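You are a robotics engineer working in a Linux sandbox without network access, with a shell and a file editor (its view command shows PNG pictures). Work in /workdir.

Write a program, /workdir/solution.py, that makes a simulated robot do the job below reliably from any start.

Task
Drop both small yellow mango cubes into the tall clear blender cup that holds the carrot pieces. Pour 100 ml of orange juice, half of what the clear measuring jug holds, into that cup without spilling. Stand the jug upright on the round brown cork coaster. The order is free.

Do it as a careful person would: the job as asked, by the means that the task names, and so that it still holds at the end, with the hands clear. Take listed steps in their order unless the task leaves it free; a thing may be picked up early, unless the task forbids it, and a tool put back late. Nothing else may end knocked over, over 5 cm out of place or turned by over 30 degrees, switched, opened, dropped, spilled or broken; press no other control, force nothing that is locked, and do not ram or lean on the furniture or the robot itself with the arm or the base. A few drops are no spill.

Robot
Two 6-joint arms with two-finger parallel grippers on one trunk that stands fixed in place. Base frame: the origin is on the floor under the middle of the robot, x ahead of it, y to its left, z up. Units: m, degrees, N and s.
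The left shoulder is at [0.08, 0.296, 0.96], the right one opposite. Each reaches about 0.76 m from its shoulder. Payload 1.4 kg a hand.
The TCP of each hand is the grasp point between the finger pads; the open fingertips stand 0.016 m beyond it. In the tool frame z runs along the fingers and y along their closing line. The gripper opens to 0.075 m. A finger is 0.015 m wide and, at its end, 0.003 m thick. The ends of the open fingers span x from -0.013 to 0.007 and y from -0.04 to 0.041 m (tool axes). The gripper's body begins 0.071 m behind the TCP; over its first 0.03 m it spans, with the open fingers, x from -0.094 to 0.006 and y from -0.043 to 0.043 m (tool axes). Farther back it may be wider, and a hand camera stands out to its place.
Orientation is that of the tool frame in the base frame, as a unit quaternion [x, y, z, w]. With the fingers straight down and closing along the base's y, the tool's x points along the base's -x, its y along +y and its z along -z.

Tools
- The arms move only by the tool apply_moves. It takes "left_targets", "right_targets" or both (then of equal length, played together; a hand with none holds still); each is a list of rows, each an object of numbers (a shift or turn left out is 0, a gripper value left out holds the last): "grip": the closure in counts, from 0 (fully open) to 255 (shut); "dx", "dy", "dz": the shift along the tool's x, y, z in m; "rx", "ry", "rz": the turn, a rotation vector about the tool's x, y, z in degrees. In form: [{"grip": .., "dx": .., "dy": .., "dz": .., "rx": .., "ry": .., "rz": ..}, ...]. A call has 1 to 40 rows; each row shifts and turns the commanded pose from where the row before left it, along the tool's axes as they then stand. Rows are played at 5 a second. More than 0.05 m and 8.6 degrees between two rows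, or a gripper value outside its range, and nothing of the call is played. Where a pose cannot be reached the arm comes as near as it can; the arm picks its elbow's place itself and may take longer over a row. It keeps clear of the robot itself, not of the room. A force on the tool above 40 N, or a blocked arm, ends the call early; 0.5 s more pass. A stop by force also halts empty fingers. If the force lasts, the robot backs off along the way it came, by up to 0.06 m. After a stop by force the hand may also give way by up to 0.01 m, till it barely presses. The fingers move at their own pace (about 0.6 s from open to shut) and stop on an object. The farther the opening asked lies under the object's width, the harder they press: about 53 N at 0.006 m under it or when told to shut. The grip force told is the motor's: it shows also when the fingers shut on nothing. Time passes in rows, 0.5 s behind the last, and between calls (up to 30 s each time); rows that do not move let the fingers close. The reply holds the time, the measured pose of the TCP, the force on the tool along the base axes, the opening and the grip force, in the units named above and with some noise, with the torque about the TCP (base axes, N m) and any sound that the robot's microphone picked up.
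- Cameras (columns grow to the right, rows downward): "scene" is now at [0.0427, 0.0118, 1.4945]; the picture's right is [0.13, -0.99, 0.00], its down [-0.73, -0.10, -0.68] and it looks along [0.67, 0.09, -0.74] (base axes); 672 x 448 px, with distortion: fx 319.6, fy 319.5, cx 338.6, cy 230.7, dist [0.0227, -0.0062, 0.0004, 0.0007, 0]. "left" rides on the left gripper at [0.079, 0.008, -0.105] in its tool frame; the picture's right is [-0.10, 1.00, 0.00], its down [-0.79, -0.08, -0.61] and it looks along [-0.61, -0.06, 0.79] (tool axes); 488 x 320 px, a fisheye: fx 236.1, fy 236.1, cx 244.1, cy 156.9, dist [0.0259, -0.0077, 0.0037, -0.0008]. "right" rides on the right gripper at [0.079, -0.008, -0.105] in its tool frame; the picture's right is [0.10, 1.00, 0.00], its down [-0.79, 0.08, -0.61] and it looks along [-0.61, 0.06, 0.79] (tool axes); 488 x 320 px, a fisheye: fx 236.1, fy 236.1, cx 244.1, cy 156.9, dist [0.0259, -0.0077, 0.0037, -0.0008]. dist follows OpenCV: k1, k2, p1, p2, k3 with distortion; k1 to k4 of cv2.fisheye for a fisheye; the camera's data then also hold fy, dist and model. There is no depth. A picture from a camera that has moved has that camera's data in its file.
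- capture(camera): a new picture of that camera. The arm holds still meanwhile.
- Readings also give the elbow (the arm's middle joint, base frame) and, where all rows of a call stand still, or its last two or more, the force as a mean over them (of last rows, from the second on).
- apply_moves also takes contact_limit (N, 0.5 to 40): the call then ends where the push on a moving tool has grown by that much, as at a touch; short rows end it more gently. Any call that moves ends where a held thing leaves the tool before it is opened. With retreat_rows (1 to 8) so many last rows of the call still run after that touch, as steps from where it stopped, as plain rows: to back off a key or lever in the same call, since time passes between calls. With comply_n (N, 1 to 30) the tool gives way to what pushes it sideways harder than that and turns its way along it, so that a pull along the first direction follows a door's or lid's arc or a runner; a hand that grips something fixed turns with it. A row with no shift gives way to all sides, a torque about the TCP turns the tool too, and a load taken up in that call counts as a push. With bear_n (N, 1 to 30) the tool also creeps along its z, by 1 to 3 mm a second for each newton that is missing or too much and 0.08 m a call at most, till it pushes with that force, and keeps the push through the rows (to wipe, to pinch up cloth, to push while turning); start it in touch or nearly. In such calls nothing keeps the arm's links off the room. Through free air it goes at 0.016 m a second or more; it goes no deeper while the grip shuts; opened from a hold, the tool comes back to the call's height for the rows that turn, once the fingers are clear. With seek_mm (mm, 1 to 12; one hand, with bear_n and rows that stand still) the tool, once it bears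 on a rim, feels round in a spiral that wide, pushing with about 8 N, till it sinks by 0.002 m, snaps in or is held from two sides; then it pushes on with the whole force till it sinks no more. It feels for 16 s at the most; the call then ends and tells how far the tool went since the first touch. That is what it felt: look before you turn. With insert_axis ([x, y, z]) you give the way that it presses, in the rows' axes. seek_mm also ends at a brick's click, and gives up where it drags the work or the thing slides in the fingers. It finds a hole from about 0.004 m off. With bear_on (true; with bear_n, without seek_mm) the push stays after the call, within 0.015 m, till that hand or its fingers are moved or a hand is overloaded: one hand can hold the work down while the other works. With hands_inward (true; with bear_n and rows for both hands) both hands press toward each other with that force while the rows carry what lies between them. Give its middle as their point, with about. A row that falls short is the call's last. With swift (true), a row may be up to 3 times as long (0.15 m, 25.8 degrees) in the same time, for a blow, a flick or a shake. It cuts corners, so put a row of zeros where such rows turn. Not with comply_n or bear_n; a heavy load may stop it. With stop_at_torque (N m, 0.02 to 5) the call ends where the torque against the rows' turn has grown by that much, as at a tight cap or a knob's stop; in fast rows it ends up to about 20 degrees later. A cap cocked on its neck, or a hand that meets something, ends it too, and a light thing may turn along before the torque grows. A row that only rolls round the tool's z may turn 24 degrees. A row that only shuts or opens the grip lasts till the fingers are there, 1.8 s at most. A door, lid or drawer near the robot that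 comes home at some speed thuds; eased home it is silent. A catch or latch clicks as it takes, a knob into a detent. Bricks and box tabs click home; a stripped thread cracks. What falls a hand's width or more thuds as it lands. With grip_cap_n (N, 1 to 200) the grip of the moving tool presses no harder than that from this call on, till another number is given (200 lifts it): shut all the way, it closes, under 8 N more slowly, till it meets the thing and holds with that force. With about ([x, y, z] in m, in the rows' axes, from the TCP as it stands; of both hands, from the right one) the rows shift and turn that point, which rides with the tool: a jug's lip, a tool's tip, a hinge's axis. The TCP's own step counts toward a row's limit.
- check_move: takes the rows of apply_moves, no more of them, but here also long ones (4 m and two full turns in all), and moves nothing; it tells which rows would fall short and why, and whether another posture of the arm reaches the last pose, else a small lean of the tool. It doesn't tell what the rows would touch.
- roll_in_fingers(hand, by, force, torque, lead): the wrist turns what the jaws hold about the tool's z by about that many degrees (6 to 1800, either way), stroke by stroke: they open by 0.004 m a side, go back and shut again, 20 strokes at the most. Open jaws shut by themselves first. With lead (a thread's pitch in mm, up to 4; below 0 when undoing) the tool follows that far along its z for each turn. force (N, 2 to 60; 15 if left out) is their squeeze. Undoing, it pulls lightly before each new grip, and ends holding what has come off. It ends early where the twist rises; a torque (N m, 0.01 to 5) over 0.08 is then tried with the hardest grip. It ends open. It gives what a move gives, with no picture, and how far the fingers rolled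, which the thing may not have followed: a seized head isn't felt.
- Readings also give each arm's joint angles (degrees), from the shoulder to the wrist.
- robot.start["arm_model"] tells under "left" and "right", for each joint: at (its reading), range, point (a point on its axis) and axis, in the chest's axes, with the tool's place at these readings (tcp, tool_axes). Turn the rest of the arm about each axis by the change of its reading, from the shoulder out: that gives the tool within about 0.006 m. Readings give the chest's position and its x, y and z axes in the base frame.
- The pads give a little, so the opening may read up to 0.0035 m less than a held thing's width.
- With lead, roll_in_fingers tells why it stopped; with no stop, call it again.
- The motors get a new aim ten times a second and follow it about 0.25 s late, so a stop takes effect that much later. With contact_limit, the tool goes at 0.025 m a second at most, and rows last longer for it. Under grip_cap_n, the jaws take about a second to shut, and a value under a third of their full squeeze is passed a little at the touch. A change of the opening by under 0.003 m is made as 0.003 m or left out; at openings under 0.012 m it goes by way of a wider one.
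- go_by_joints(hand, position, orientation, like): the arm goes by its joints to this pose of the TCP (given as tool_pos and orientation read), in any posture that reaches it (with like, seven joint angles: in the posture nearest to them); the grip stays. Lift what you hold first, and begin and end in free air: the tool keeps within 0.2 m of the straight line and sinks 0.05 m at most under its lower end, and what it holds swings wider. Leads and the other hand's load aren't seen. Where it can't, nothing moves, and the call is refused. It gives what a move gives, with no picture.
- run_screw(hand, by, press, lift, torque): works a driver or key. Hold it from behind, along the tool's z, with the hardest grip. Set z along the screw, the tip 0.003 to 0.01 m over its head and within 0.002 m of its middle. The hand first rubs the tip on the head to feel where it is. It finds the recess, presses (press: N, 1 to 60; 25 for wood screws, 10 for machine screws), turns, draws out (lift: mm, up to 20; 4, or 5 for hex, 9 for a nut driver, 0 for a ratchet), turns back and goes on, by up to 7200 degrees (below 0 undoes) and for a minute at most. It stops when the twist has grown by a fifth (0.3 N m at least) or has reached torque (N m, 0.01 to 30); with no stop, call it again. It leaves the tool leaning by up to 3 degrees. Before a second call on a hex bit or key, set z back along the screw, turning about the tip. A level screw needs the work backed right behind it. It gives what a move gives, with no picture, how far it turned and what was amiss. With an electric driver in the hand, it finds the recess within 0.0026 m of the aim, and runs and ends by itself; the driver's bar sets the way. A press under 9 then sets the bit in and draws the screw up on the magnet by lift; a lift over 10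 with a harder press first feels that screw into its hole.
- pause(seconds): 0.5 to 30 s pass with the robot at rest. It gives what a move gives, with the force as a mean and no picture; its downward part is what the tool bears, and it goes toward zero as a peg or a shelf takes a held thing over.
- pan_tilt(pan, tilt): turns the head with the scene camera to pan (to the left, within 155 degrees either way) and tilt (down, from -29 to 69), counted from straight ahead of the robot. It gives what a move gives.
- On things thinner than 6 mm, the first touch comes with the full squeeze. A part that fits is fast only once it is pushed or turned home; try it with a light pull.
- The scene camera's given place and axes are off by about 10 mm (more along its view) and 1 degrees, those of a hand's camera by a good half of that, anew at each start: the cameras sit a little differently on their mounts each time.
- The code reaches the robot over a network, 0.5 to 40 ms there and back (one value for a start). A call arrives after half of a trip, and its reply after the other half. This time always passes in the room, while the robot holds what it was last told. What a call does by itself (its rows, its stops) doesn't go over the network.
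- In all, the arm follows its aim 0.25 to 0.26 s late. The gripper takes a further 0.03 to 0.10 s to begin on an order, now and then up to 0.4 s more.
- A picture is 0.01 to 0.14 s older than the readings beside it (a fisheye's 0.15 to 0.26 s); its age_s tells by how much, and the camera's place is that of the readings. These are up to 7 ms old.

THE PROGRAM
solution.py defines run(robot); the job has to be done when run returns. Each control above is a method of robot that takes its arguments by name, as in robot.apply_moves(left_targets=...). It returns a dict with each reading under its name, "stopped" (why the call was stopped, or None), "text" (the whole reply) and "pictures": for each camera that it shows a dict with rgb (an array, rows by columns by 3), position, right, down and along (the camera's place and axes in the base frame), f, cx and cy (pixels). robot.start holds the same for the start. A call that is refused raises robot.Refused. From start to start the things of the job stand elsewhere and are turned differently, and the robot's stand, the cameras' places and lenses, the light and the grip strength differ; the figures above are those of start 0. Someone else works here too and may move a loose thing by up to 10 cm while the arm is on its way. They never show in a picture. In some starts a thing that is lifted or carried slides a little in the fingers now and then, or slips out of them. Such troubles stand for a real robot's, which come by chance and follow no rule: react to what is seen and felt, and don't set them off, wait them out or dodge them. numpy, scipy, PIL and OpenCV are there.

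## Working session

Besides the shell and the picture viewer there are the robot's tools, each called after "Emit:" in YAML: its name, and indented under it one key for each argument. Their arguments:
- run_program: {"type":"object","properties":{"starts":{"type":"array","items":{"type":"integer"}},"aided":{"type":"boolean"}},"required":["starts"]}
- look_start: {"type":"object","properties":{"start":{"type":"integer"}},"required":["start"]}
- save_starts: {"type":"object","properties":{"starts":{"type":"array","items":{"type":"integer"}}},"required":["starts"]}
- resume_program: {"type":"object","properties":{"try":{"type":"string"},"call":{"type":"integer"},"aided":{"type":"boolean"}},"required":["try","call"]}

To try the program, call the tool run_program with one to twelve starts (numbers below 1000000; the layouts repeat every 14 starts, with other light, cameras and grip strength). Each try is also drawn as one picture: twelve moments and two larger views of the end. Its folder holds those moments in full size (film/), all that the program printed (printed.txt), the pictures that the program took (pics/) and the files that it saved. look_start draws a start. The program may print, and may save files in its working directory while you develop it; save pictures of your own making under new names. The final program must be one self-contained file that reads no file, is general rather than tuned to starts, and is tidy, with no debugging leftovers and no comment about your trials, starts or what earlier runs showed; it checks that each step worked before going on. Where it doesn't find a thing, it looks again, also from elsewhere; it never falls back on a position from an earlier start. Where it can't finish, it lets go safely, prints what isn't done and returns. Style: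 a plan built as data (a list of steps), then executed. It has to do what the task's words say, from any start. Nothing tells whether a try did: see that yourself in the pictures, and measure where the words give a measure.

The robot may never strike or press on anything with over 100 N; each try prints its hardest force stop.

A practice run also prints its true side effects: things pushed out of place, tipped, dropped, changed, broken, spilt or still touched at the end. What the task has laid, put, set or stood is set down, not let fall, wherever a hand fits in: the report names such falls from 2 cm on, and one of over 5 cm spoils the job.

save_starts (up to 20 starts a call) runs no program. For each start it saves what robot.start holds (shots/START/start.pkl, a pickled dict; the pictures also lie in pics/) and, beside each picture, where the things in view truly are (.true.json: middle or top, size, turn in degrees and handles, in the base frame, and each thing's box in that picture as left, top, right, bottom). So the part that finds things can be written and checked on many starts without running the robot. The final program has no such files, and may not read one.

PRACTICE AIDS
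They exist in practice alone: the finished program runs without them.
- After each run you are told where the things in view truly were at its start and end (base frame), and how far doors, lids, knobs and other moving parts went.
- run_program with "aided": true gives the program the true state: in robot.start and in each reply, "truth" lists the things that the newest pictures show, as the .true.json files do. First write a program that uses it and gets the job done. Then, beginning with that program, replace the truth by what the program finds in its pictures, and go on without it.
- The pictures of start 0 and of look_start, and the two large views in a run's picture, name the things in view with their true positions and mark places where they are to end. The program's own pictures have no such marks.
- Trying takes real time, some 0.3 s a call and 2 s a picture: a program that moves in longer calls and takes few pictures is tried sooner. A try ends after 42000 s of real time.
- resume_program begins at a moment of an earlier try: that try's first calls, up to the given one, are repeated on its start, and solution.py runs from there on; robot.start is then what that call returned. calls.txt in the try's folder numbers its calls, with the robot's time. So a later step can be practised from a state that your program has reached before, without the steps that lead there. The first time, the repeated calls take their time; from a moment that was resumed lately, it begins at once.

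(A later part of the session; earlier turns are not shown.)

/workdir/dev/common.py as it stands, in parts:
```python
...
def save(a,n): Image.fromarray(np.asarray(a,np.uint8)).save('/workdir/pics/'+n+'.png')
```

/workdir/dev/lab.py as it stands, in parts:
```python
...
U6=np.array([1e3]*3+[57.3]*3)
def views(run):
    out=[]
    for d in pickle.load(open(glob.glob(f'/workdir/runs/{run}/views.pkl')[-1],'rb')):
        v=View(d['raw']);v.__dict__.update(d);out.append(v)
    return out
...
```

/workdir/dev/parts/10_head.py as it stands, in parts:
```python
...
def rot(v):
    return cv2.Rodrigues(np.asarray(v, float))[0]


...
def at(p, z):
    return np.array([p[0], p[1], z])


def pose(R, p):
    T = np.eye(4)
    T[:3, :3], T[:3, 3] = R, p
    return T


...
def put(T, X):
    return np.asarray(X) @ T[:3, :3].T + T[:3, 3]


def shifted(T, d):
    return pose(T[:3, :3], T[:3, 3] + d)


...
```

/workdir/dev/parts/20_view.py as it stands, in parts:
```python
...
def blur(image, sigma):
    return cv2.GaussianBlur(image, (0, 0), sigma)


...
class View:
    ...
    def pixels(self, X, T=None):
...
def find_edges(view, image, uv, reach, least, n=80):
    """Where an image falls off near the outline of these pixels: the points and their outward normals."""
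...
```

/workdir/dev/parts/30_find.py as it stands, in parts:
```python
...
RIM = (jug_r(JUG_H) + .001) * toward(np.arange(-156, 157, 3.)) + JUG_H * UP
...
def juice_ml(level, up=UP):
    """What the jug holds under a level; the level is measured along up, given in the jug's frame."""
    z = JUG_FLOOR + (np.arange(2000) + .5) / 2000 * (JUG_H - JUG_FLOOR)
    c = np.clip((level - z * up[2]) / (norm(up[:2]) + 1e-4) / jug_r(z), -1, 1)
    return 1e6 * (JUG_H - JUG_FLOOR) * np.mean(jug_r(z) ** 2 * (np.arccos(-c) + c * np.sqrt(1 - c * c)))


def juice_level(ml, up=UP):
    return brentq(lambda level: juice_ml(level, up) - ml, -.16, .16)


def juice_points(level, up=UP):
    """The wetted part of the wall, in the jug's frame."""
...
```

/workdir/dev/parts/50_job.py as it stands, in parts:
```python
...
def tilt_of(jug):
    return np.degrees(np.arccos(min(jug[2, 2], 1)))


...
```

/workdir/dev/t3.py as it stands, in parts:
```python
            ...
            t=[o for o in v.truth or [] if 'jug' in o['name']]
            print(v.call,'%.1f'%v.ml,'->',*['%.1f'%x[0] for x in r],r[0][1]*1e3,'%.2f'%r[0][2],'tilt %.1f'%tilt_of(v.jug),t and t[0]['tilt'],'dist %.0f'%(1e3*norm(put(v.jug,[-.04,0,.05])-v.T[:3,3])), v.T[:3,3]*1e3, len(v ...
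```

```bash
cd /workdir; for s in 1 4 6 9; do echo == $s; cat runs/009_start$s/out.txt | grep -v "find_handle  2\|place " | cut -c1-150; done
```

```text
== 1
#13 survey  cup [528.4 -54.6] juice [528.4 146.4  31.6] coaster [ 407. -196.] cubes [ 601.4 -179.5] [ 646.7 -343.8]
#19 find_handle  3 -128 lead 0.85 [528.5 146.9  32.3] 213.5 ml TRUE [523. 139. 972.] -130.0 0
#19 plan_lifts left az -27.0 side -1 pours True [ 407. -196.  906.] -120
#23 find_rim  1.28 az -34.2 side -1 [ 0.9 -0.  39.5 -0.3 -0.1  6.6] [520.9 132.8 973.2] yaw -126 tilt 0.3 TRUE [523. 139. 972.] -130.0 0
#25 jug_is_unmoved True True [-0.3 -0.3 -0.6] 0.81 [ 0.6 -1.5  0.2] 1.00
#31 grip left 0 40 -> 0.0073 38.1 [ 2.5 -0.8  0.5 -0.2 -1.  -0.3]
#33 find_rim  1.21 az -27.1 side -1 [-1.6  0.  -0.5  0.3  0.8 -2.9] [ 511.1  135.4 1006. ] yaw -125 tilt 1.0 TRUE [ 515.  141. 1005.] -126.0 1
#37 find_rim  1.26 az -25.4 side -1 [-2.7 -0.  -0.7  0.5  1.3 -3. ] [ 402.7 -180.8 1034.8] yaw -134 tilt 1.2 TRUE [ 411. -176. 1034.] -133.0 1
#38 cup_is_unmoved  True [524.4 -53.7] [-3.7  3. ] 0.45
#42 find_rim  1.33 az -27.1 side -1 [-1.5  0.  -1.2 -0.3  1.1 -3.2] [ 396.9 -195.5 1117.8] yaw -129 tilt 34.9 TRUE [ 399. -191. 1114.] -131.0 34
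#46 find_rim  1.37 az -28.0 side -1 [-0.6 -0.  -0.3  0.1  0.3 -3.2] [ 400.1 -194.4 1146.1] yaw -131 tilt 50.8 TRUE [ 399. -189. 1146.] -135.0 51
#47 measure_tipped_juice  216.3 ml [-1.   3.7  1.5] 0.84 tilt 50.9 lip [-49.7 -60.5  35.3]  51
#51 measure_tipped_juice  207.2 ml [-0.2  0.6  0.8] 0.86 tilt 55.2 lip [-53.1 -58.1  32. ]  55
#53 measure_tipped_juice  208.7 ml [-0.4  1.2  1.5] 0.88 tilt 63.2 lip [-54.5 -54.2  31.7]  63
#55 measure_tipped_juice  191.9 ml [-0.5  1.   2.6] 0.79 tilt 66.0 lip [-55.9 -55.   32.9]  66
#57 measure_tipped_juice  163.7 ml [-0.5  0.7  3. ] 0.82 tilt 68.6 lip [-55.9 -54.7  34.3]  68
#59 measure_tipped_juice  117.9 ml [-0.3 -0.2  3.7] 0.70 tilt 71.1 lip [-56.  -54.9  31.4]  71
#61 measure_tipped_juice  111.8 ml [-0.4  0.3  3.1] 0.86 tilt 71.7 lip [-55.6 -54.3  31.1]  71
#63 measure_tipped_juice  101.4 ml [-0.3 -0.3  4.1] 0.79 tilt 72.2 lip [-55.8 -53.9  30.4]  72
#65 find_rim  1.26 az -30.0 side -1 [ 0.2  0.   0.4 -0.  -0.7 -2.8] [ 406.8 -182.6 1145.1] yaw -125 tilt 61.7 TRUE [ 408. -179. 1144.] -134.0 62
#66 measure_tipped_juice  106.4 ml [-0.6  2.1  1.6] 0.80 tilt 61.8 lip [-51. -50.  14.]  62
#71 measure_tipped_juice  111.2 ml [ 0.2 -0.9  1.2] 0.86 tilt 64.9 lip [-50.3 -57.9  27.6]  65
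== 4
#13 survey  cup [532.   99.6] juice [587.2 251.9  27.7] coaster [ 453.  -197.8] cubes [612.8 -50.2] [ 684.1 -208.6]
#19 find_handle  3 90 lead 0.36 [587.1 253.5  32.7] 216.3 ml TRUE [587. 267. 972.] 89.0 0
#19 plan_lifts left az 27.0 side 1 pours False [436. -72. 900.] 50
#24 find_rim  1.30 az 23.2 side 1 [ 7.2  0.  35.6 -0.2 -0.7  2. ] [587.4 270.2 973.9] yaw 92 tilt 0.2 TRUE [587. 267. 972.] 89.0 0
#26 jug_is_unmoved True True [-0.2 -1.  -4.5] 0.65 [ 0.9 -0.2  0.9] 0.55
#32 grip left 0 40 -> 0.0094 34.5 [ 2.  -1.9 -2.  -0.1 -0.7  0. ]
#34 find_rim  1.38 az 23.7 side 1 [-0.9 -0.  -4.5  3.9  1.5  1.3] [ 586.1  272.7 1003.8] yaw 92 tilt 4.0 TRUE [ 586.  269. 1003.] 89.0 4
#36 find_rim  1.12 az 23.9 side 1 [-0.8 -0.  -4.2  4.5  1.8  1.7] [ 442.9  -56.9 1008. ] yaw 50 tilt 0.6 TRUE [ 443.  -60. 1007.] 48.0 1
#40 find_rim  1.30 az 24.6 side 1 [-0.9 -0.  -4.5  4.4  1.8  0.7] [448.3 -60.  985.7] yaw 50 tilt 0.1 TRUE [447. -62. 984.] 47.0 1
#47 grip left 0.036 200 -> 0.0359 0.0 [ 0.1  0.4  2.8 -0.1 -0.3 -0. ]
#48 stand_jug [436. -72. 900.] t 71.5
#50 survey  cup [532.1  99.6] juice [436.7 -72.2  32.1] coaster [ 452.9 -197.6] cubes [615.3 -49.6] [ 683.8 -207.6]
#56 find_handle  3 51 lead 0.11 [436.4 -72.9  32.2] 213.0 ml TRUE [447. -60. 972.] 47.0 0
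#58 find_handle  4 52 lead 0.14 [436.3 -73.1  32.5] 215.0 ml TRUE [447. -60. 972.] 47.0 0
#58 plan_lifts right az 27.0 side 1 pours True [ 452.9 -197.6  906. ] 80
#62 find_rim  1.39 az 20.8 side 1 [ 0.2  0.  38.7  0.5  0.5  4.9] [442.6 -60.6 973.6] yaw 53 tilt 0.1 TRUE [447. -60. 972.] 47.0 0
#64 jug_is_unmoved True True [ -0.    0.6 -15.7] 0.40 [-0.7  0.8 -0.5] 0.82
#69 grip right 0 40 -> 0.0094 35.3 [ 0.  -1.8 -1.3 -0.7  0.2  0. ]
#71 find_rim  1.01 az 25.4 side 1 [-0.5 -0.  -2.1  4.9  1.3 -0.7] [ 452.3  -56.2 1008.4] yaw 54 tilt 5.2 TRUE [ 452.  -57. 1008.] 50.0 5
#71 TROUBLE the jug cannot be tipped over the cup from this hold
#73 find_rim  0.98 az 25.5 side 1 [ 0.3  0.  -2.8  5.   1.9 -0.5] [ 447.2  -53.5 1009.6] yaw 41 tilt 1.7 TRUE [ 447.  -54. 1008.] 37.0 1
#78 find_rim  0.98 az 25.7 side 1 [ 0.4 -0.  -1.7  5.   1.  -1. ] [450.5 -61.1 984.3] yaw 41 tilt 1.0 TRUE [450. -61. 983.] 36.0 1
#85 grip right 0.036 200 -> 0.0355 0.0 [ 0.5  1.9  1.4  0.1 -0.4  0.3]
#86 stand_jug [436. -72. 900.] t 128
#88 survey  cup [532.   99.5] juice [439.  -70.   32.4] coaster [ 453.  -197.6] cubes [ 684.1 -208.6] [619.  -51.2]
#94 find_handle  3 38 lead 0.19 [439.  -70.5  32.2] 212.4 ml TRUE [451. -60. 972.] 36.0 0
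#94 plan_lifts right az 27.0 side 1 pours True [ 453.  -197.6  906. ] 80
#99 find_rim  1.41 az 25.8 side 1 [ 2.1 -0.  31.1  0.3  0.8  0.4] [452.2 -59.1 973.7] yaw 39 tilt 0.1 TRUE [451. -60. 972.] 36.0 0
#101 jug_is_unmoved True True [ 0.   0.7 -0.3] 0.85 [-0.7  0.4 -0.3] 0.84
#106 grip right 0 40 -> 0.0082 41.0 [-0.4 -0.5  0.8 -0.2 -0.  -0.2]
#108 find_rim  0.83 az 26.6 side 1 [-0.1  0.  -2.7  1.9  2.5 -0.6] [ 457.1  -55.5 1014.6] yaw 39 tilt 4.5 TRUE [ 455.  -57. 1012.] 36.0 3
#112 find_rim  1.21 az 22.0 side 1 [ 0.9  0.   0.6  6.3  2.9 -0.6] [ 384.4  206.5 1034.2] yaw 149 tilt 3.1 TRUE [ 387.  209. 1032.] 144.0 3
#113 cup_is_unmoved  True [532.2  99.7] [-4.4 -3. ] 0.44
#118 find_rim  1.08 az 20.9 side 1 [1.1 0.  0.8 6.3 2.7 0.2] [ 369.3  200.7 1055.9] yaw 138 tilt 36.3 TRUE [ 372.  205. 1053.] 132.0 36
#124 find_rim  1.23 az 22.0 side 1 [ 1.8 -0.   3.4  8.   2.8 -1.5] [ 376.6  215.1 1164.1] yaw 148 tilt 53.3 TRUE [ 379.  219. 1163.] 138.0 53
#125 measure_tipped_juice  193.8 ml [0.  2.8 1.7] 0.75 tilt 53.3 lip [-66.6  51.5  49.2]  53
#129 measure_tipped_juice  190.9 ml [-0.1 -0.7 -0.1] 0.81 tilt 57.4 lip [-63.9  45.9  31.6]  57
#131 measure_tipped_juice  197.7 ml [-0.1 -0.2  1.3] 0.86 tilt 64.3 lip [-60.9  46.9  22.9]  64
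#133 measure_tipped_juice  165.5 ml [-0.1 -0.9  0.2] 0.95 tilt 67.7 lip [-61.2  48.2  25.5]  67
#135 measure_tipped_juice  130.0 ml [-0.3 -0.3  2.5] 0.66 tilt 70.4 lip [-62.9  46.7  24.7]  70
#137 measure_tipped_juice  107.7 ml [-0.3  0.2  2.5] 0.76 tilt 71.9 lip [-63.8  46.2  29. ]  71
#139 measure_tipped_juice  94.7 ml [-0.6  0.1  4. ] 0.64 tilt 72.7 lip [-64.1  46.6  33.8]  72
#141 measure_tipped_juice  87.0 ml [-0.6  0.4  4.1] 0.71 tilt 73.1 lip [-64.4  46.4  33.4]  72
#143 find_rim  1.11 az 24.2 side 1 [ 1.7  0.   3.9  7.6  2.3 -3.3] [ 390.5  201.  1157.8] yaw 144 tilt 63.4 TRUE [ 392.  204. 1157.] 131.0 63
#144 measure_tipped_juice  94.0 ml [-0.   1.   2.2] 0.90 tilt 63.2 lip [-57.3  41.   24.3]  63
#148 measure_tipped_juice  95.6 ml [ 0.1  1.  -0.2] 0.93 tilt 66.2 lip [-62.2  45.8  22.1]  66
== 6
#13 survey  cup [535.6 100.2] juice [538.9 286.2  31.8] coaster [419.6  85.3] cubes [613.4 -48.8] [ 682.2 -196.5]
#19 find_handle  3 64 lead 0.20 [539.  286.7  32.1] 211.9 ml TRUE [542. 299. 972.] 62.0 0
#19 plan_lifts left az 65.0 side 1 pours False [548. 320. 900.] -10
#23 find_rim  0.92 az 62.3 side 1 [ 6.  -0.  37.9  0.5 -0.3  2.2] [546.7 302.3 973.3] yaw 64 tilt 0.2 TRUE [542. 299. 972.] 62.0 0
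#25 jug_is_unmoved True True [-0.1 -0.2 -0.4] 0.72 [1.2 0.6 0.9] 0.95
#31 grip left 0 40 -> 0.0078 40.7 [ 1.8 -1.7  1.6 -0.5 -1.   0.2]
#33 find_rim  1.19 az 67.3 side 1 [-1.9 -0.  -2.8  0.1  2.8  1.6] [ 543.1  302.4 1002.1] yaw 60 tilt 2.9 TRUE [ 535.  299. 1001.] 58.0 2
#35 find_rim  1.09 az 67.2 side 1 [-1.9 -0.  -2.3  0.   2.7  2.2] [ 567.3  311.6 1007.4] yaw -10 tilt 0.5 TRUE [ 557.  312. 1007.] -11.0 1
#37 find_rim  1.08 az 67.0 side 1 [-1.7 -0.  -1.9  0.1  2.7  2.9] [564.6 315.3 984.8] yaw -11 tilt 0.8 TRUE [556. 316. 984.] -12.0 1
#44 grip left 0.036 200 -> 0.0357 0.0 [-1.  -0.8  2.4  0.1 -0.4 -0. ]
#45 stand_jug [548. 320. 900.] t 63.4
#47 survey  cup [536.6 100.2] juice [547.6 318.5  32.4] coaster [419.5  85.4] cubes [614.  -48.1] [ 682.2 -196.4]
#53 find_handle  3 -11 lead 0.38 [547.4 319.3  32.4] 214.1 ml TRUE [558. 318. 972.] -11.0 0
#53 plan_lifts left az -36.0 side -1 pours True [419.5  85.4 906. ] -90
#57 find_rim  1.12 az -37.0 side -1 [-0.3  0.  36.1 -0.6  0.8 -0. ] [564.9 317.4 973.1] yaw -10 tilt 0.1 TRUE [558. 318. 972.] -11.0 0
#59 jug_is_unmoved True True [ 0.1 -0.7  0.1] 0.88 [ 1.1  2.8 -0.2] 1.00
#67 grip left 0 40 -> 0.0077 40.1 [-0.8  0.1  1.6  0.2 -0.4  0.1]
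#69 find_rim  1.14 az -39.5 side -1 [ 0.5 -0.   0.1  0.  -0.1 -2.8] [ 561.9  315.2 1012.3] yaw -4 tilt 1.0 TRUE [ 555.  314. 1012.] -6.0 1
#73 find_rim  1.10 az -41.2 side -1 [ 2.3 -0.  -1.9 -0.6  2.3 -4.2] [ 527.   -85.  1038.5] yaw -87 tilt 3.1 TRUE [ 524.  -85. 1037.] -92.0 1
#74 cup_is_unmoved  True [534.5 100. ] [-4.3 -3.6] 0.53
#78 find_rim  1.28 az -42.1 side -1 [ 1.9 -0.   0.6 -0.3 -0.3 -3.6] [ 540.   -89.3 1109.3] yaw -89 tilt 31.4 TRUE [ 533.  -89. 1110.] -95.0 31
#82 find_rim  1.36 az -41.5 side -1 [ 1.2 -0.   0.8  0.1 -0.5 -3.1] [ 533.8  -91.8 1147.5] yaw -92 tilt 52.2 TRUE [ 526.  -89. 1149.] -99.0 52
#83 measure_tipped_juice  151.3 ml [-2.6  9.   7.5] 0.72 tilt 52.2 lip [  0.4 -81.5  35.4]  52
#88 measure_tipped_juice  152.3 ml [-0.7  2.7 -0.9] 0.74 tilt 61.2 lip [  0.3 -77.4  28.5]  61
#90 measure_tipped_juice  138.5 ml [-1.   3.6 -1.3] 0.71 tilt 66.7 lip [ -0.3 -77.   15.4]  67
#92 measure_tipped_juice  108.1 ml [-1.   4.  -1.8] 0.74 tilt 70.1 lip [ -0.1 -78.4  17.8]  70
#94 measure_tipped_juice  77.4 ml [-1.  4. -2.] 0.84 tilt 72.5 lip [ -0.7 -77.1  17.6]  72
#96 measure_tipped_juice  69.5 ml [-0.8  3.7 -2.7] 0.80 tilt 73.9 lip [ -1.5 -77.9  17.8]  73
#98 measure_tipped_juice  63.5 ml [-0.6  3.  -2.8] 0.85 tilt 74.6 lip [ -1.4 -77.3  17.8]  74
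#100 measure_tipped_juice  56.5 ml [-0.8  3.6 -2.4] 0.79 tilt 75.2 lip [ -0.2 -77.5  17.3]  75
#102 measure_tipped_juice  48.3 ml [-0.8  3.6 -2.3] 0.80 tilt 75.5 lip [  0.1 -77.4  16.4]  75
#104 find_rim  1.19 az -42.8 side -1 [ 1.2  0.   0.2 -0.2  0.1 -3.2] [ 540.6  -75.9 1139.1] yaw -80 tilt 66.6 TRUE [ 537.  -78. 1133.] -95.0 66
#105 measure_tipped_juice  41.2 ml [-0.1 -0.3 -5. ] 0.66 tilt 66.6 lip [  0.7 -74.8   0.4]  66
#110 measure_tipped_juice  54.4 ml [ 0.4 -1.5  0.1] 0.86 tilt 70.5 lip [ -0.1 -76.5  24. ]  70
== 9
#13 survey  cup [526.2  -0.6] juice [537.4 164.4  33.8] coaster [ 401.6 -175. ] cubes [ 624.  -307.5] [ 615.3 -107.7]
#19 find_handle  3 52 lead 0.14 [537.5 165.6  33. ] 218.5 ml TRUE [554. 173. 972.] 39.0 0
#19 plan_lifts left az 65.0 side 1 pours False [548. 236. 900.] -20
#23 find_rim  0.98 az 64.5 side 1 [ 5.8 -0.  38.2  0.5 -0.5  2.2] [549.3 180.4 973.9] yaw 50 tilt 0.1 TRUE [554. 173. 972.] 39.0 0
#25 jug_is_unmoved True True [-0.1 -1.3  0.8] 0.71 [ 0.8 -1.2  0.5] 1.00
#31 grip left 0 40 -> 0.0084 37.7 [ 0.6 -1.1 -0.1 -0.3 -0.6  0.2]
#33 find_rim  1.02 az 69.5 side 1 [-1.2  0.  -2.3  0.2  2.9  2.9] [ 547.7  179.1 1007.3] yaw 45 tilt 2.6 TRUE [ 551.  175. 1006.] 38.0 2
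#35 find_rim  0.90 az 73.4 side 1 [-1.1  0.  -2.6  0.2  3.3  2.5] [ 566.4  225.4 1011. ] yaw -23 tilt 0.6 TRUE [ 568.  224. 1009.] -26.0 0
#38 find_rim  0.91 az 75.0 side 1 [-0.9 -0.  -2.7  0.4  3.4  1.9] [565.  230.1 982.9] yaw -21 tilt 0.3 TRUE [566. 230. 982.] -23.0 0
#43 grip left 0.036 200 -> 0.0357 0.0 [ 0.5  1.9  1.6  0.5 -0.5  0.2]
#44 stand_jug [548. 236. 900.] t 62.9
#46 survey  cup [526.3  -0.6] juice [548.8 234.   34.5] coaster [ 401.6 -175. ] cubes [ 624.  -307.4] [ 615.6 -107.6]
#52 find_handle  3 -20 lead 0.58 [548.9 235.4  33.3] 221.6 ml TRUE [568. 230. 972.] -20.0 0
#52 plan_lifts left az -36.0 side -1 pours True [ 401.6 -175.   906. ] -110
#56 find_rim  1.36 az -35.2 side -1 [-3.7 -0.  31.9 -0.8  1.6 -3.4] [565.8 230.7 973.8] yaw -17 tilt 0.1 TRUE [568. 230. 972.] -20.0 0
#58 jug_is_unmoved True True [ 0.1 -1.4  1.2] 0.82 [ 1.3  1.7 -1. ] 1.00
#68 grip left 0 40 -> 0.0069 36.6 [-0.9  2.1  3.3  0.3 -0.1  0. ]
#70 find_rim  1.32 az -40.3 side -1 [ 0.1 -0.   2.5 -0.3  1.2 -2.2] [ 566.1  227.8 1011.6] yaw -14 tilt 2.3 TRUE [ 569.  226. 1010.] -19.0 2
#74 find_rim  1.38 az -38.7 side -1 [ 0.3 -0.   3.5 -2.   0.9  0.4] [ 467.4 -178.7 1038.2] yaw -112 tilt 2.1 TRUE [ 472. -177. 1036.] -115.0 2
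#75 cup_is_unmoved  True [525.6  -0.6] [-0.7 -0.9] 0.55
#79 find_rim  1.52 az -39.0 side -1 [ 0.8  0.   3.5 -2.2  0.5  0.5] [ 470.9 -182.7 1109.9] yaw -106 tilt 34.0 TRUE [ 473. -180. 1107.] -111.0 34
#83 find_rim  1.57 az -39.2 side -1 [ 0.8 -0.   3.5 -2.1  0.3  0.7] [ 467.5 -180.9 1149.7] yaw -108 tilt 51.5 TRUE [ 468. -177. 1147.] -114.0 51
#84 measure_tipped_juice  213.2 ml [-2.6  3.7 -2. ] 0.84 tilt 51.6 lip [-22.8 -76.8  37.4]  51
#89 measure_tipped_juice  200.4 ml [-0.5  0.6  1.2] 0.82 tilt 55.7 lip [-25.1 -74.4  32. ]  55
#91 measure_tipped_juice  191.6 ml [-0.9  1.2  0.6] 0.91 tilt 63.5 lip [-25.1 -72.4  25.6]  63
#93 measure_tipped_juice  179.7 ml [-1.   1.3  1. ] 0.89 tilt 66.6 lip [-26.5 -72.6  25.5]  66
#95 measure_tipped_juice  153.2 ml [-0.9  0.9  2.9] 0.79 tilt 69.5 lip [-26.6 -71.6  29.9]  69
#97 measure_tipped_juice  111.1 ml [-0.6 -0.   4.5] 0.75 tilt 72.2 lip [-27.6 -71.6  31.3]  71
#99 measure_tipped_juice  98.0 ml [-1.2  1.   3.3] 0.81 tilt 72.5 lip [-27.  -71.5  30.1]  71
#101 find_rim  1.46 az -38.4 side -1 [ 0.1 -0.   3.  -2.3  0.4  1.2] [ 470.5 -168.7 1148.3] yaw -109 tilt 62.9 TRUE [ 477. -166. 1147.] -114.0 62
#102 measure_tipped_juice  103.3 ml [-1.2  1.7  1.2] 0.89 tilt 63.0 lip [-21.7 -71.   14.9]  62
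#108 measure_tipped_juice  102.9 ml [-0.1  0.2 -0. ] 0.93 tilt 65.5 lip [-23.3 -73.2  31.7]  64
```

```bash
cd /workdir/dev; cat > t1.py <<'E'
from lab import *
ims=[]
for run in sys.argv[1:]:
    vs=[v for v in views(run) if v.tag=='wedge']
    for v in vs[1],vs[-3],vs[-1]:
            up=v.jug[2,:3]
            X=put(shifted(v.jug,v.off),juice_points(juice_level(v.ml,up),up))
            c=v.pixels(put(v.jug,[-.03,0,.08])).astype(int)
            im=np.clip(v.rgb,0,255).astype(np.uint8)
            k=3
            x0,y0=min(max(c[0]-85,0),488-170),min(max(c[1]-55,0),210)
            im=cv2.resize(np.ascontiguousarray(im[y0:y0+110,x0:x0+170]),None,fx=k,fy=k,interpolation=cv2.INTER_CUBIC)
            h=cv2.convexHull(((v.pixels(X)-[x0,y0]+.5)*k).astype(np.int32))
            for p in h[:,0]: cv2.circle(im,tuple(p.tolist()),1,(0,255,0),-1)
            for p in ((v.pixels(put(shifted(v.jug,v.off),RIM[::4]))-[x0,y0]+.5)*k).astype(int): cv2.circle(im,tuple(p.tolist()),1,(255,0,0),-1)
            im=np.ascontiguousarray(im[::-1,::-1]); cv2.putText(im,f'{run} {v.call} {v.ml:.0f}',(3,12),0,.5,(255,0,0))
            ims.append(cv2.resize(im,(510,330)))
save(np.concatenate([np.concatenate(ims[i:i+3],1) for i in range(0,len(ims),3)]),'z')
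E
python3 t1.py 009_start1 009_start4 009_start6 009_start9
```

```text
(no output)
```

View /workdir/pics/z.png

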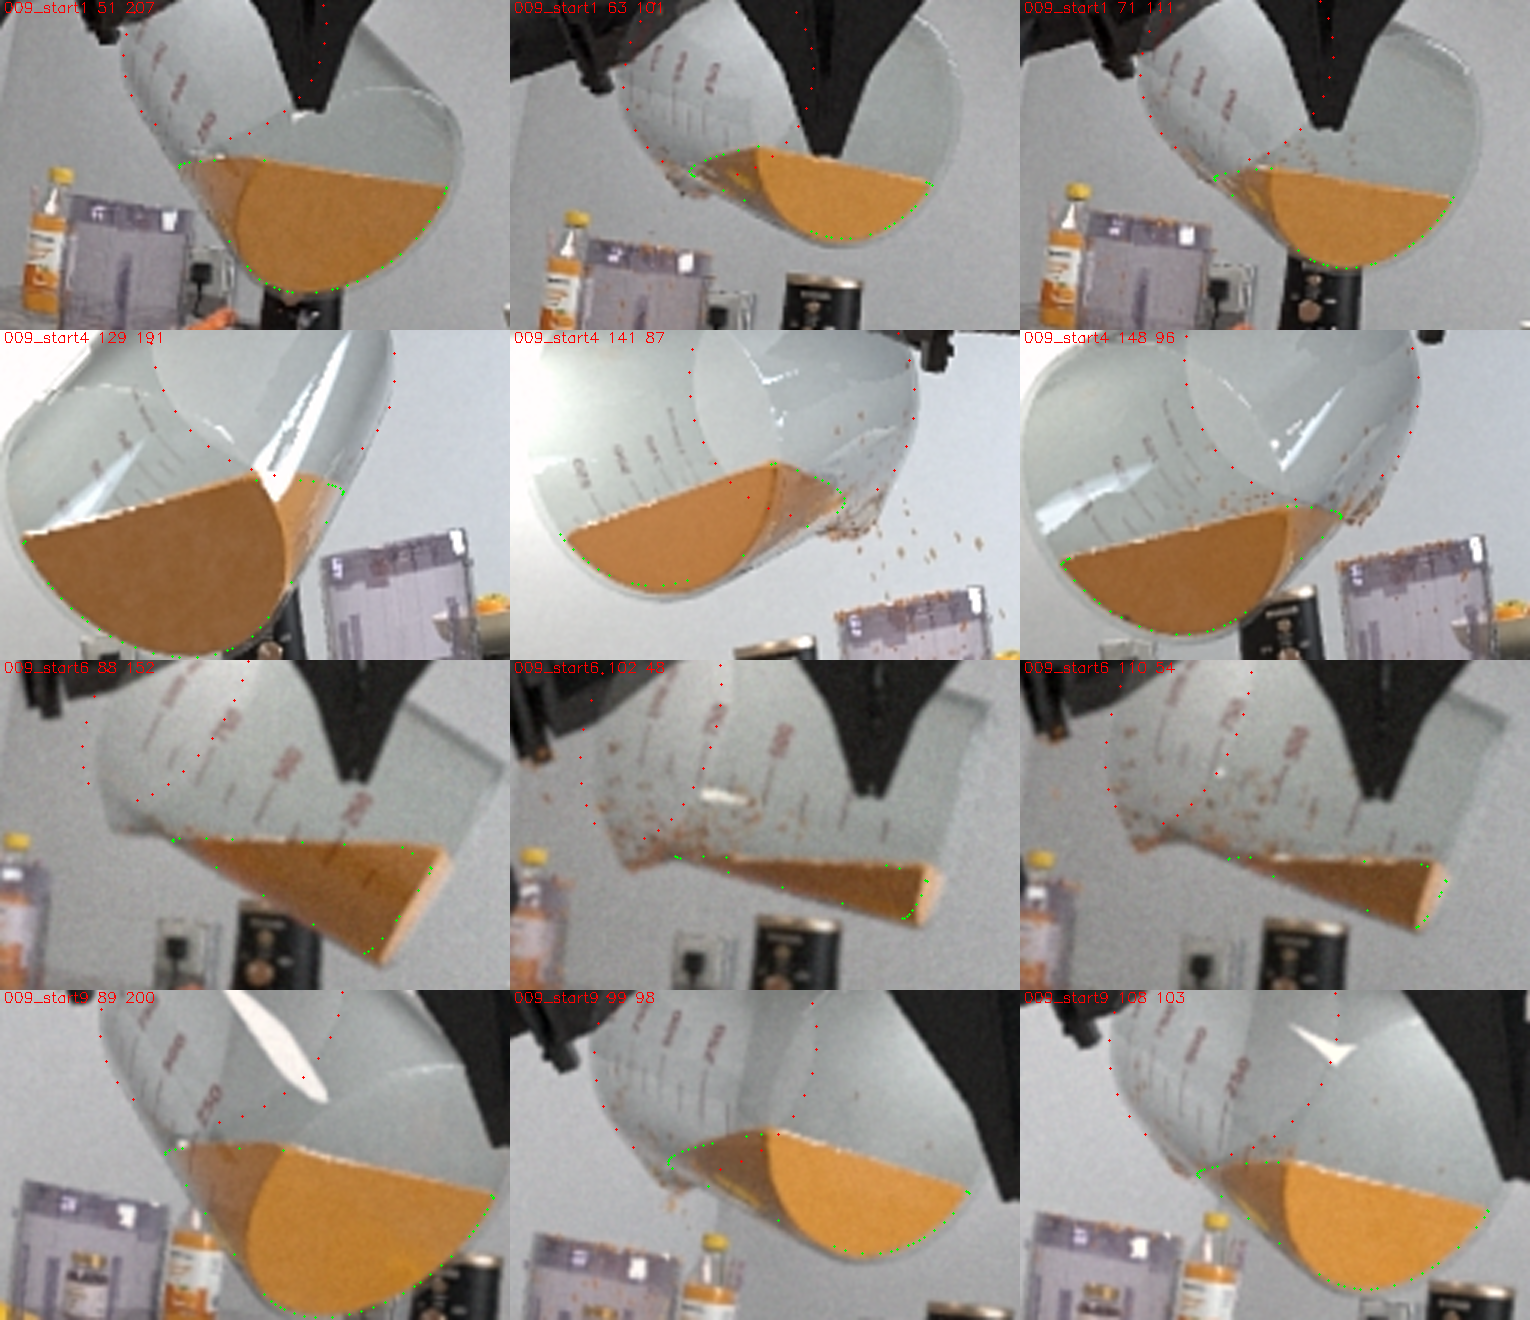

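```bash
cd /workdir/dev; cat > t4.py <<'E'
from lab import *
def fit_outline2(sights, shape, guess, spread, reaches=(8, 4, 2.5), least=.03, w=1.):
    guess, spread = np.array(guess, float), np.array(spread, float)
    x = guess
    for reach in reaches:
        seen = [find_edges(view, image, view.pixels(shape(x)), reach, least) for view, image in sights]
        def offs(y):
            X = shape(y)
            return np.concatenate([(view.pixels(X) @ n.T).max(0) - (e * n).sum(1) for (view, _), (e, n) in zip(sights, seen)])
        def misfit(y):
            o=offs(y); c=reach/5
            return np.r_[np.sign(o)*c*np.sqrt(np.log1p((o/c)**2)), w*(y-guess)/spread]
        x = least_squares(misfit, x, x_scale=spread).x
    return x, (np.abs(offs(x)) < 1).sum() / 80 / len(sights), np.median(np.abs(offs(x))) if len(offs(x)) else 9
def measure(view,jug,ml,sp=(.005,.015),grow=0,w=1.):
    c=put(jug,[0,0,.05])
    def moved(x):
        R=rot(x[4:]); return pose(R@jug[:3,:3],c+x[1:4]+R@(jug[:3,3]-c))
    def shape(x):
        J=moved(x); return put(J,juice_points(x[0],J[2,:3]))
    im=blur(view.rgb,.6); im=(im[...,0]-im[...,2])/150
    x,seen,res=fit_outline2([(view,im)],shape,[juice_level(ml,jug[2,:3])]+[0]*6,[.02]+[sp[0]]*3+[sp[1]]*3,(14,7,3,2.5),w=w)
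    J=moved(x)
    return juice_ml(x[0],J[2,:3]),J,seen,res,x
if __name__=='__main__':
  for run in sys.argv[1:]:
    print(run)
    for v in views(run):
        if v.tag in('wedge','cup') and getattr(v,'jug',None) is not None:
            t=[o for o in v.truth or [] if 'jug' in o['name']]
            ml=getattr(v,'ml',200)
            ml2,J,seen,res,x=measure(v,v.jug,max(ml,90))
            print('%4d %.1f -> %.1f'%(v.call,ml,ml2),x[1:]*U6,'seen %.2f res %.2f'%(seen,res),'tilt %.1f -> %.1f'%(tilt_of(v.jug),tilt_of(J)),t and t[0]['tilt'],'dist %.0f'%(1e3*norm(put(v.jug,[-.04,0,.05])-v.T[:3,3])))
E
python3 t4.py 008_start2 008_start10 008_start0 009_start1 009_start4 009_start6 009_start9
```

```text
008_start2
  75 200.0 -> 205.9 [-1.9  3.5 -0.2 -0.2  0.1  0. ] seen 0.45 res 0.20 tilt 1.4 -> 1.6 2 dist 335
  86 193.2 -> 201.7 [-0.3  0.2  0.5 -0.7 -0.3  0.2] seen 0.84 res 0.14 tilt 55.3 -> 54.6 54 dist 329
  88 185.7 -> 202.1 [ 0.4 -0.4  1.5 -0.8 -0.5  0.1] seen 0.81 res 0.18 tilt 64.5 -> 63.6 63 dist 327
  90 172.1 -> 183.2 [-0.7 -0.6  1.9 -1.2 -0.3  0.3] seen 0.79 res 0.17 tilt 67.0 -> 65.8 66 dist 327
  92 104.5 -> 139.1 [-3.2 -0.   2.7 -0.1 -0.8  0.4] seen 0.65 res 0.25 tilt 70.1 -> 69.6 69 dist 326
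 100 139.6 -> 147.6 [-0.1  1.3 -1.1 -0.6  0.   0.2] seen 0.91 res 0.17 tilt 59.1 -> 58.6 58 dist 329
 102 139.3 -> 146.3 [ 0.2  2.5 -0.8 -0.9 -0.6  0.4] seen 0.78 res 0.19 tilt 67.6 -> 66.6 67 dist 327
 104 94.3 -> 141.2 [-1.1  2.8 -0.6 -0.9 -0.1  0.2] seen 0.85 res 0.12 tilt 69.6 -> 68.8 69 dist 327
 111 140.4 -> 145.5 [-0.3  1.4  0.2 -1.   0.   0.2] seen 0.81 res 0.18 tilt 62.3 -> 61.5 62 dist 328
 113 135.5 -> 140.1 [-2.3  2.1  1.5 -0.7  0.2  0.1] seen 0.79 res 0.16 tilt 68.1 -> 67.6 68 dist 327
 115 99.1 -> 128.9 [-1.7  1.7  1.6 -0.5 -0.5  0.4] seen 0.72 res 0.14 tilt 70.0 -> 69.3 69 dist 327
 123 127.5 -> 138.3 [-0.3  0.6 -0.1 -0.9 -0.3  0.3] seen 0.82 res 0.15 tilt 62.6 -> 61.7 61 dist 329
 125 129.4 -> 133.7 [ 0.   1.5  1.3 -0.2 -0.1  0. ] seen 0.66 res 0.18 tilt 68.6 -> 68.4 67 dist 328
 127 85.8 -> 122.6 [-1.   2.2  2.1 -0.3  0.2 -0.1] seen 0.66 res 0.34 tilt 70.4 -> 70.3 68 dist 329
 134 127.7 -> 134.4 [ 0.3  1.9  0.5 -0.5 -0.1  0.2] seen 0.88 res 0.11 tilt 63.0 -> 62.5 63 dist 329
 136 122.1 -> 128.5 [-1.7  2.3  1.2 -0.4 -0.   0.1] seen 0.81 res 0.22 tilt 68.7 -> 68.4 68 dist 330
 138 120.8 -> 128.1 [-0.8  2.   1.9 -0.4 -0.4  0.3] seen 0.81 res 0.16 tilt 69.9 -> 69.4 69 dist 330
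 140 109.4 -> 118.1 [-1.6  1.9  1.9 -0.7  0.2  0.1] seen 0.79 res 0.14 tilt 71.4 -> 70.9 71 dist 327
 142 101.2 -> 107.3 [-1.8  1.9  2.1 -0.2 -0.6  0.3] seen 0.76 res 0.14 tilt 72.0 -> 71.6 72 dist 328
 144 96.1 -> 101.1 [-0.6  1.6  2.  -0.5 -0.4  0.2] seen 0.79 res 0.20 tilt 72.6 -> 71.9 72 dist 327
 150 96.9 -> 104.2 [-0.8 -0.2  0.7 -0.4 -0.4  0.3] seen 0.85 res 0.13 tilt 65.8 -> 65.3 65 dist 328
008_start10
  72 200.0 -> 210.3 [-3.2  1.3  0.3 -0.3  0.  -0. ] seen 0.90 res 0.18 tilt 1.5 -> 1.3 1 dist 399
  88 191.6 -> 201.9 [ 2.   0.9  0.5 -0.3  0.1 -0. ] seen 0.94 res 0.16 tilt 55.9 -> 55.6 56 dist 386
  90 179.4 -> 195.4 [ 1.1  0.4  1.4 -0.1 -0.2 -0. ] seen 0.91 res 0.12 tilt 64.4 -> 64.3 65 dist 385
  92 145.7 -> 158.3 [-0.9  0.3  1.7 -0.   0.2 -0.1] seen 0.93 res 0.12 tilt 67.6 -> 67.7 68 dist 383
  94 120.6 -> 130.1 [-1.6  0.2  2.8  0.5 -0.1  0.2] seen 0.96 res 0.17 tilt 69.5 -> 70.0 70 dist 382
  96 78.3 -> 108.1 [-1.8  0.2  2.5  0.3 -0.4  0.2] seen 0.95 res 0.11 tilt 71.3 -> 71.5 71 dist 380
 101 102.4 -> 115.8 [ 0.6  1.9  1.5 -0.  -0.1 -0. ] seen 0.89 res 0.10 tilt 63.5 -> 63.5 64 dist 385
 103 98.3 -> 107.7 [-0.3  2.6  3.   0.4  0.1  0. ] seen 0.96 res 0.18 tilt 69.4 -> 69.9 70 dist 382
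 105 98.3 -> 108.0 [-0.9  2.5  3.2  0.6  0.2  0. ] seen 0.95 res 0.11 tilt 69.8 -> 70.5 70 dist 382
 107 96.6 -> 106.8 [-1.5  2.7  3.2  0.6  0.6 -0.1] seen 0.93 res 0.14 tilt 70.1 -> 70.9 70 dist 382
 109 98.9 -> 108.3 [-1.5  2.6  3.   0.6  0.6 -0.1] seen 0.97 res 0.19 tilt 70.1 -> 70.8 70 dist 382
 111 94.0 -> 103.2 [-2.3  2.8  3.1  0.3  0.7 -0.1] seen 0.95 res 0.17 tilt 70.8 -> 71.4 71 dist 381
 116 99.2 -> 110.8 [ 0.6  1.3 -1.3 -0.3 -0.   0. ] seen 0.88 res 0.15 tilt 65.8 -> 65.4 66 dist 385
008_start0
  97 200.0 -> 206.1 [-3.4 -0.8 -0.3 -0.1  0.   0. ] seen 0.86 res 0.06 tilt 1.8 -> 1.8 1 dist 379
 110 189.6 -> 197.9 [-1.9 -6.6  0.6 -0.6 -0.2  0.2] seen 0.93 res 0.15 tilt 56.8 -> 56.2 55 dist 389
 112 184.0 -> 197.6 [-1.  -6.9 -0.  -0.8 -0.2  0.1] seen 0.89 res 0.14 tilt 64.1 -> 63.2 62 dist 389
 114 183.4 -> 197.1 [-2.  -6.7  0.  -0.7 -0.   0. ] seen 0.91 res 0.21 tilt 67.1 -> 66.5 65 dist 388
 116 149.3 -> 161.3 [-3.  -6.7  0.2 -0.1 -0.5  0.2] seen 0.88 res 0.28 tilt 70.1 -> 69.8 68 dist 388
 118 109.3 -> 122.7 [-3.4 -6.7  0.5 -0.5  0.4 -0.2] seen 0.88 res 0.32 tilt 72.9 -> 72.5 71 dist 388
 120 96.7 -> 113.7 [-1.8 -7.1  0.2 -0.6 -0.4  0.1] seen 0.91 res 0.17 tilt 73.6 -> 72.9 71 dist 387
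 122 95.4 -> 110.6 [-2.5 -6.8  0.6 -0.4  0.1 -0.1] seen 0.88 res 0.22 tilt 74.0 -> 73.6 72 dist 387
 124 90.2 -> 104.1 [-2.  -7.4  0.1 -0.6 -0.4  0.1] seen 0.93 res 0.17 tilt 74.2 -> 73.4 72 dist 387
 132 88.7 -> 98.1 [-1.4 -8.3 -0.1 -0.6 -0.2  0. ] seen 0.89 res 0.14 tilt 66.2 -> 65.6 64 dist 390
009_start1
  38 200.0 -> 321.1 [ 0.3  1.4 -2.  -0.  -0.1  0. ] seen 0.49 res 0.22 tilt 1.1 -> 1.1 1 dist 383
  47 216.3 -> 217.1 [-2.6  3.2  1.7  0.5 -0.3 -0.3] seen 0.88 res 0.14 tilt 50.9 -> 50.3 51 dist 335
  51 207.2 -> 211.7 [-0.7  0.2  0.9  0.2 -0.2 -0.2] seen 0.88 res 0.19 tilt 55.2 -> 55.0 55 dist 330
  53 208.7 -> 210.1 [-1.7  0.7  1.5 -0.2  0.1 -0. ] seen 0.90 res 0.14 tilt 63.2 -> 63.3 63 dist 327
  55 191.9 -> 202.0 [ 0.4  0.6  2.4  0.  -0.1 -0.3] seen 0.80 res 0.24 tilt 66.0 -> 65.9 66 dist 325
  57 163.7 -> 162.4 [-4.6  0.   2.4  0.   1.1  0.3] seen 0.80 res 0.23 tilt 68.6 -> 69.3 68 dist 325
  59 117.9 -> 122.4 [-3.3 -0.1  2.7  0.4  0.9  0.2] seen 0.81 res 0.23 tilt 71.1 -> 71.4 71 dist 325
  61 111.8 -> 116.8 [-1.9  0.2  2.9  0.4  0.2  0.1] seen 0.85 res 0.24 tilt 71.7 -> 71.5 71 dist 326
  63 101.4 -> 107.7 [-2.5 -0.1  3.1  0.6  0.6  0.2] seen 0.86 res 0.25 tilt 72.2 -> 72.1 72 dist 325
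  66 106.4 -> 108.1 [-0.4  1.7  1.6  0.  -0.1 -0.1] seen 0.82 res 0.31 tilt 61.8 -> 61.7 62 dist 333
  71 111.2 -> 114.6 [-0.7 -1.3  1.2 -0.1  0.1  0. ] seen 0.82 res 0.18 tilt 64.9 -> 65.1 65 dist 330
009_start4
 113 200.0 -> 214.3 [-1.6  3.3 -3.  -0.1  0.1 -0. ] seen 0.94 res 0.10 tilt 3.2 -> 3.1 3 dist 332
 125 193.8 -> 201.0 [-0.3  3.2  1.9 -0.5 -0.4  0.4] seen 0.76 res 0.25 tilt 53.3 -> 52.6 53 dist 274
 129 190.9 -> 194.1 [-2.4 -0.4  0.8 -0.5 -0.2  0.4] seen 0.81 res 0.27 tilt 57.4 -> 56.9 57 dist 273
 131 197.7 -> 196.1 [-3.8 -0.1  1.3 -0.3  0.3  0. ] seen 0.89 res 0.25 tilt 64.3 -> 64.3 64 dist 274
 133 165.5 -> 174.1 [-1.2 -0.6  1.  -0.7 -0.3  0.3] seen 0.95 res 0.19 tilt 67.7 -> 67.0 67 dist 273
 135 130.0 -> 129.9 [-4.  -0.4  1.6  0.2 -1.   0.8] seen 0.94 res 0.39 tilt 70.4 -> 69.7 70 dist 272
 137 107.7 -> 111.4 [-0.3 -0.1  2.4 -0.8 -0.9  0.5] seen 0.72 res 0.63 tilt 71.9 -> 70.7 71 dist 271
 139 94.7 -> 98.9 [-1.2 -0.3  2.8 -1.2 -1.   0.4] seen 0.91 res 0.38 tilt 72.7 -> 71.2 72 dist 271
 141 87.0 -> 87.9 [-2.2 -0.3  2.8 -1.5 -0.4  0.1] seen 0.86 res 0.27 tilt 73.1 -> 71.9 72 dist 271
 144 94.0 -> 97.1 [-1.3  1.2  2.1 -0.1  0.   0.2] seen 0.91 res 0.28 tilt 63.2 -> 63.1 63 dist 277
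 148 95.6 -> 98.2 [-0.6  1.1 -0.5 -0.   0.1 -0.1] seen 0.93 res 0.16 tilt 66.2 -> 66.2 66 dist 272
009_start6
  74 200.0 -> 198.6 [ 0.  -1.2 -0.6 -0.1  0.   0. ] seen 0.56 res 0.14 tilt 3.1 -> 3.2 1 dist 323
  83 151.3 -> 208.4 [-0.7  3.4  1.5  0.1 -0.1  0.2] seen 0.81 res 0.26 tilt 52.2 -> 52.2 52 dist 310
  88 152.3 -> 190.1 [-2.4 -4.  -4.2  0.1 -0.1 -0.1] seen 0.82 res 0.37 tilt 61.2 -> 61.1 61 dist 310
  90 138.5 -> 177.4 [-1.3 -3.9 -4.4  0.2  0.2  0.1] seen 0.84 res 0.27 tilt 66.7 -> 66.5 67 dist 309
  92 108.1 -> 143.7 [-1.5 -3.9 -4.5  0.1  0.3 -0. ] seen 0.90 res 0.34 tilt 70.1 -> 69.9 70 dist 308
  94 77.4 -> 104.1 [-1.3 -3.8 -4.3  0.3 -0.1 -0.2] seen 0.89 res 0.24 tilt 72.5 -> 72.2 72 dist 309
  96 69.5 -> 93.7 [-0.6 -2.6 -4.5  0.3 -0.2 -0.1] seen 0.89 res 0.29 tilt 73.9 -> 73.6 73 dist 308
  98 63.5 -> 83.9 [-1.3 -3.  -4.2  0.2 -0.2 -0.1] seen 0.86 res 0.36 tilt 74.6 -> 74.4 74 dist 308
 100 56.5 -> 77.0 [-0.7 -2.8 -3.9  0.5  0.2  0.2] seen 0.91 res 0.29 tilt 75.2 -> 74.7 75 dist 309
 102 48.3 -> 68.0 [-0.7 -2.5 -4.1  0.3  0.1  0.2] seen 0.90 res 0.26 tilt 75.5 -> 75.3 75 dist 309
 105 41.2 -> 64.2 [-1.4 -0.7 -5.5 -0.1 -0.2  0.1] seen 0.79 res 0.27 tilt 66.6 -> 66.7 66 dist 311
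 110 54.4 -> 65.7 [-1.2 -2.1 -0.4  0.2  0.3  0.4] seen 0.90 res 0.37 tilt 70.5 -> 70.3 70 dist 310
009_start9
  75 200.0 -> 198.2 [-1.9 -2.6 -1.5 -0.   0.  -0. ] seen 0.46 res 0.23 tilt 2.2 -> 2.2 2 dist 317
  84 213.2 -> 214.1 [-3.3  2.9 -0.9  0.8 -0.  -0.5] seen 0.82 res 0.14 tilt 51.6 -> 50.9 51 dist 271
  89 200.4 -> 206.8 [ 1.4  1.1  1.8  1.1  0.4 -0.2] seen 0.89 res 0.24 tilt 55.7 -> 54.8 55 dist 269
  91 191.6 -> 205.2 [-1.2  1.   2.1  0.5  0.2 -0.3] seen 0.86 res 0.15 tilt 63.5 -> 63.0 63 dist 267
  93 179.7 -> 190.0 [-2.5  0.6  2.1  0.3  0.  -0.2] seen 0.85 res 0.16 tilt 66.6 -> 66.3 66 dist 266
  95 153.2 -> 153.1 [-2.3  0.2  2.6  0.6  0.4  0.1] seen 0.85 res 0.18 tilt 69.5 -> 69.1 69 dist 266
  97 111.1 -> 115.4 [-1.6 -0.   3.4  0.7 -0.6 -0.3] seen 0.81 res 0.36 tilt 72.2 -> 71.3 71 dist 266
  99 98.0 -> 109.7 [ 1.6  2.5  3.7  0.8 -0.7 -0.2] seen 0.80 res 0.38 tilt 72.5 -> 71.5 71 dist 266
 102 103.3 -> 107.9 [-0.8  2.1  1.2  0.  -0.   0.1] seen 0.88 res 0.13 tilt 63.0 -> 63.0 62 dist 271
 108 102.9 -> 106.6 [-0.   0.1  0.1  0.  -0.  -0. ] seen 0.90 res 0.29 tilt 65.5 -> 65.5 64 dist 268
```

```bash
cd /workdir/dev; cat > t5.py <<'E'
from lab import *
ims=[]
for run in sys.argv[1:]:
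    vs=views(run); m=[v for v in vs if v.tag=='survey'][0]
    cup=[v.cup for v in vs if getattr(v,'cup',None) is not None][0]
    f=sorted(glob.glob(f'/workdir/runs/{run}/film/*'))
    print(f[-3:])
    im=cv2.imread([x for x in f if 'scene' in x or True][-1])
    v=[v for v in vs if not v.fisheye][-1]
    for im in (np.clip(v.rgb,0,255).astype(np.uint8),) if run<'009' else (cv2.imread(f[11])[...,::-1],):
        c=m.pixels(at(cup,.92)).astype(int)*im.shape[1]//672
        ims.append(cv2.resize(np.ascontiguousarray(im[c[1]-70:c[1]+50,c[0]-65:c[0]+65]),(520,480),interpolation=cv2.INTER_CUBIC))
save(np.concatenate([np.concatenate(ims[i:i+3],1) for i in range(0,len(ims),3)]),'z')
E
python3 t5.py 008_start2 008_start10 008_start0 009_start1 009_start4 009_start9
```

```text
['/workdir/runs/008_start2/film/09_226s.png', '/workdir/runs/008_start2/film/10_268s.png', '/workdir/runs/008_start2/film/11_291s.png']
['/workdir/runs/008_start10/film/09_182s.png', '/workdir/runs/008_start10/film/10_209s.png', '/workdir/runs/008_start10/film/11_229s.png']
['/workdir/runs/008_start0/film/09_194s.png', '/workdir/runs/008_start0/film/10_244s.png', '/workdir/runs/008_start0/film/11_263s.png']
['/workdir/runs/009_start1/film/09_106s.png', '/workdir/runs/009_start1/film/10_119s.png', '/workdir/runs/009_start1/film/11_128s.png']
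['/workdir/runs/009_start4/film/09_170s.png', '/workdir/runs/009_start4/film/10_222s.png', '/workdir/runs/009_start4/film/11_248s.png']
['/workdir/runs/009_start9/film/09_133s.png', '/workdir/runs/009_start9/film/10_158s.png', '/workdir/runs/009_start9/film/11_185s.png']
```

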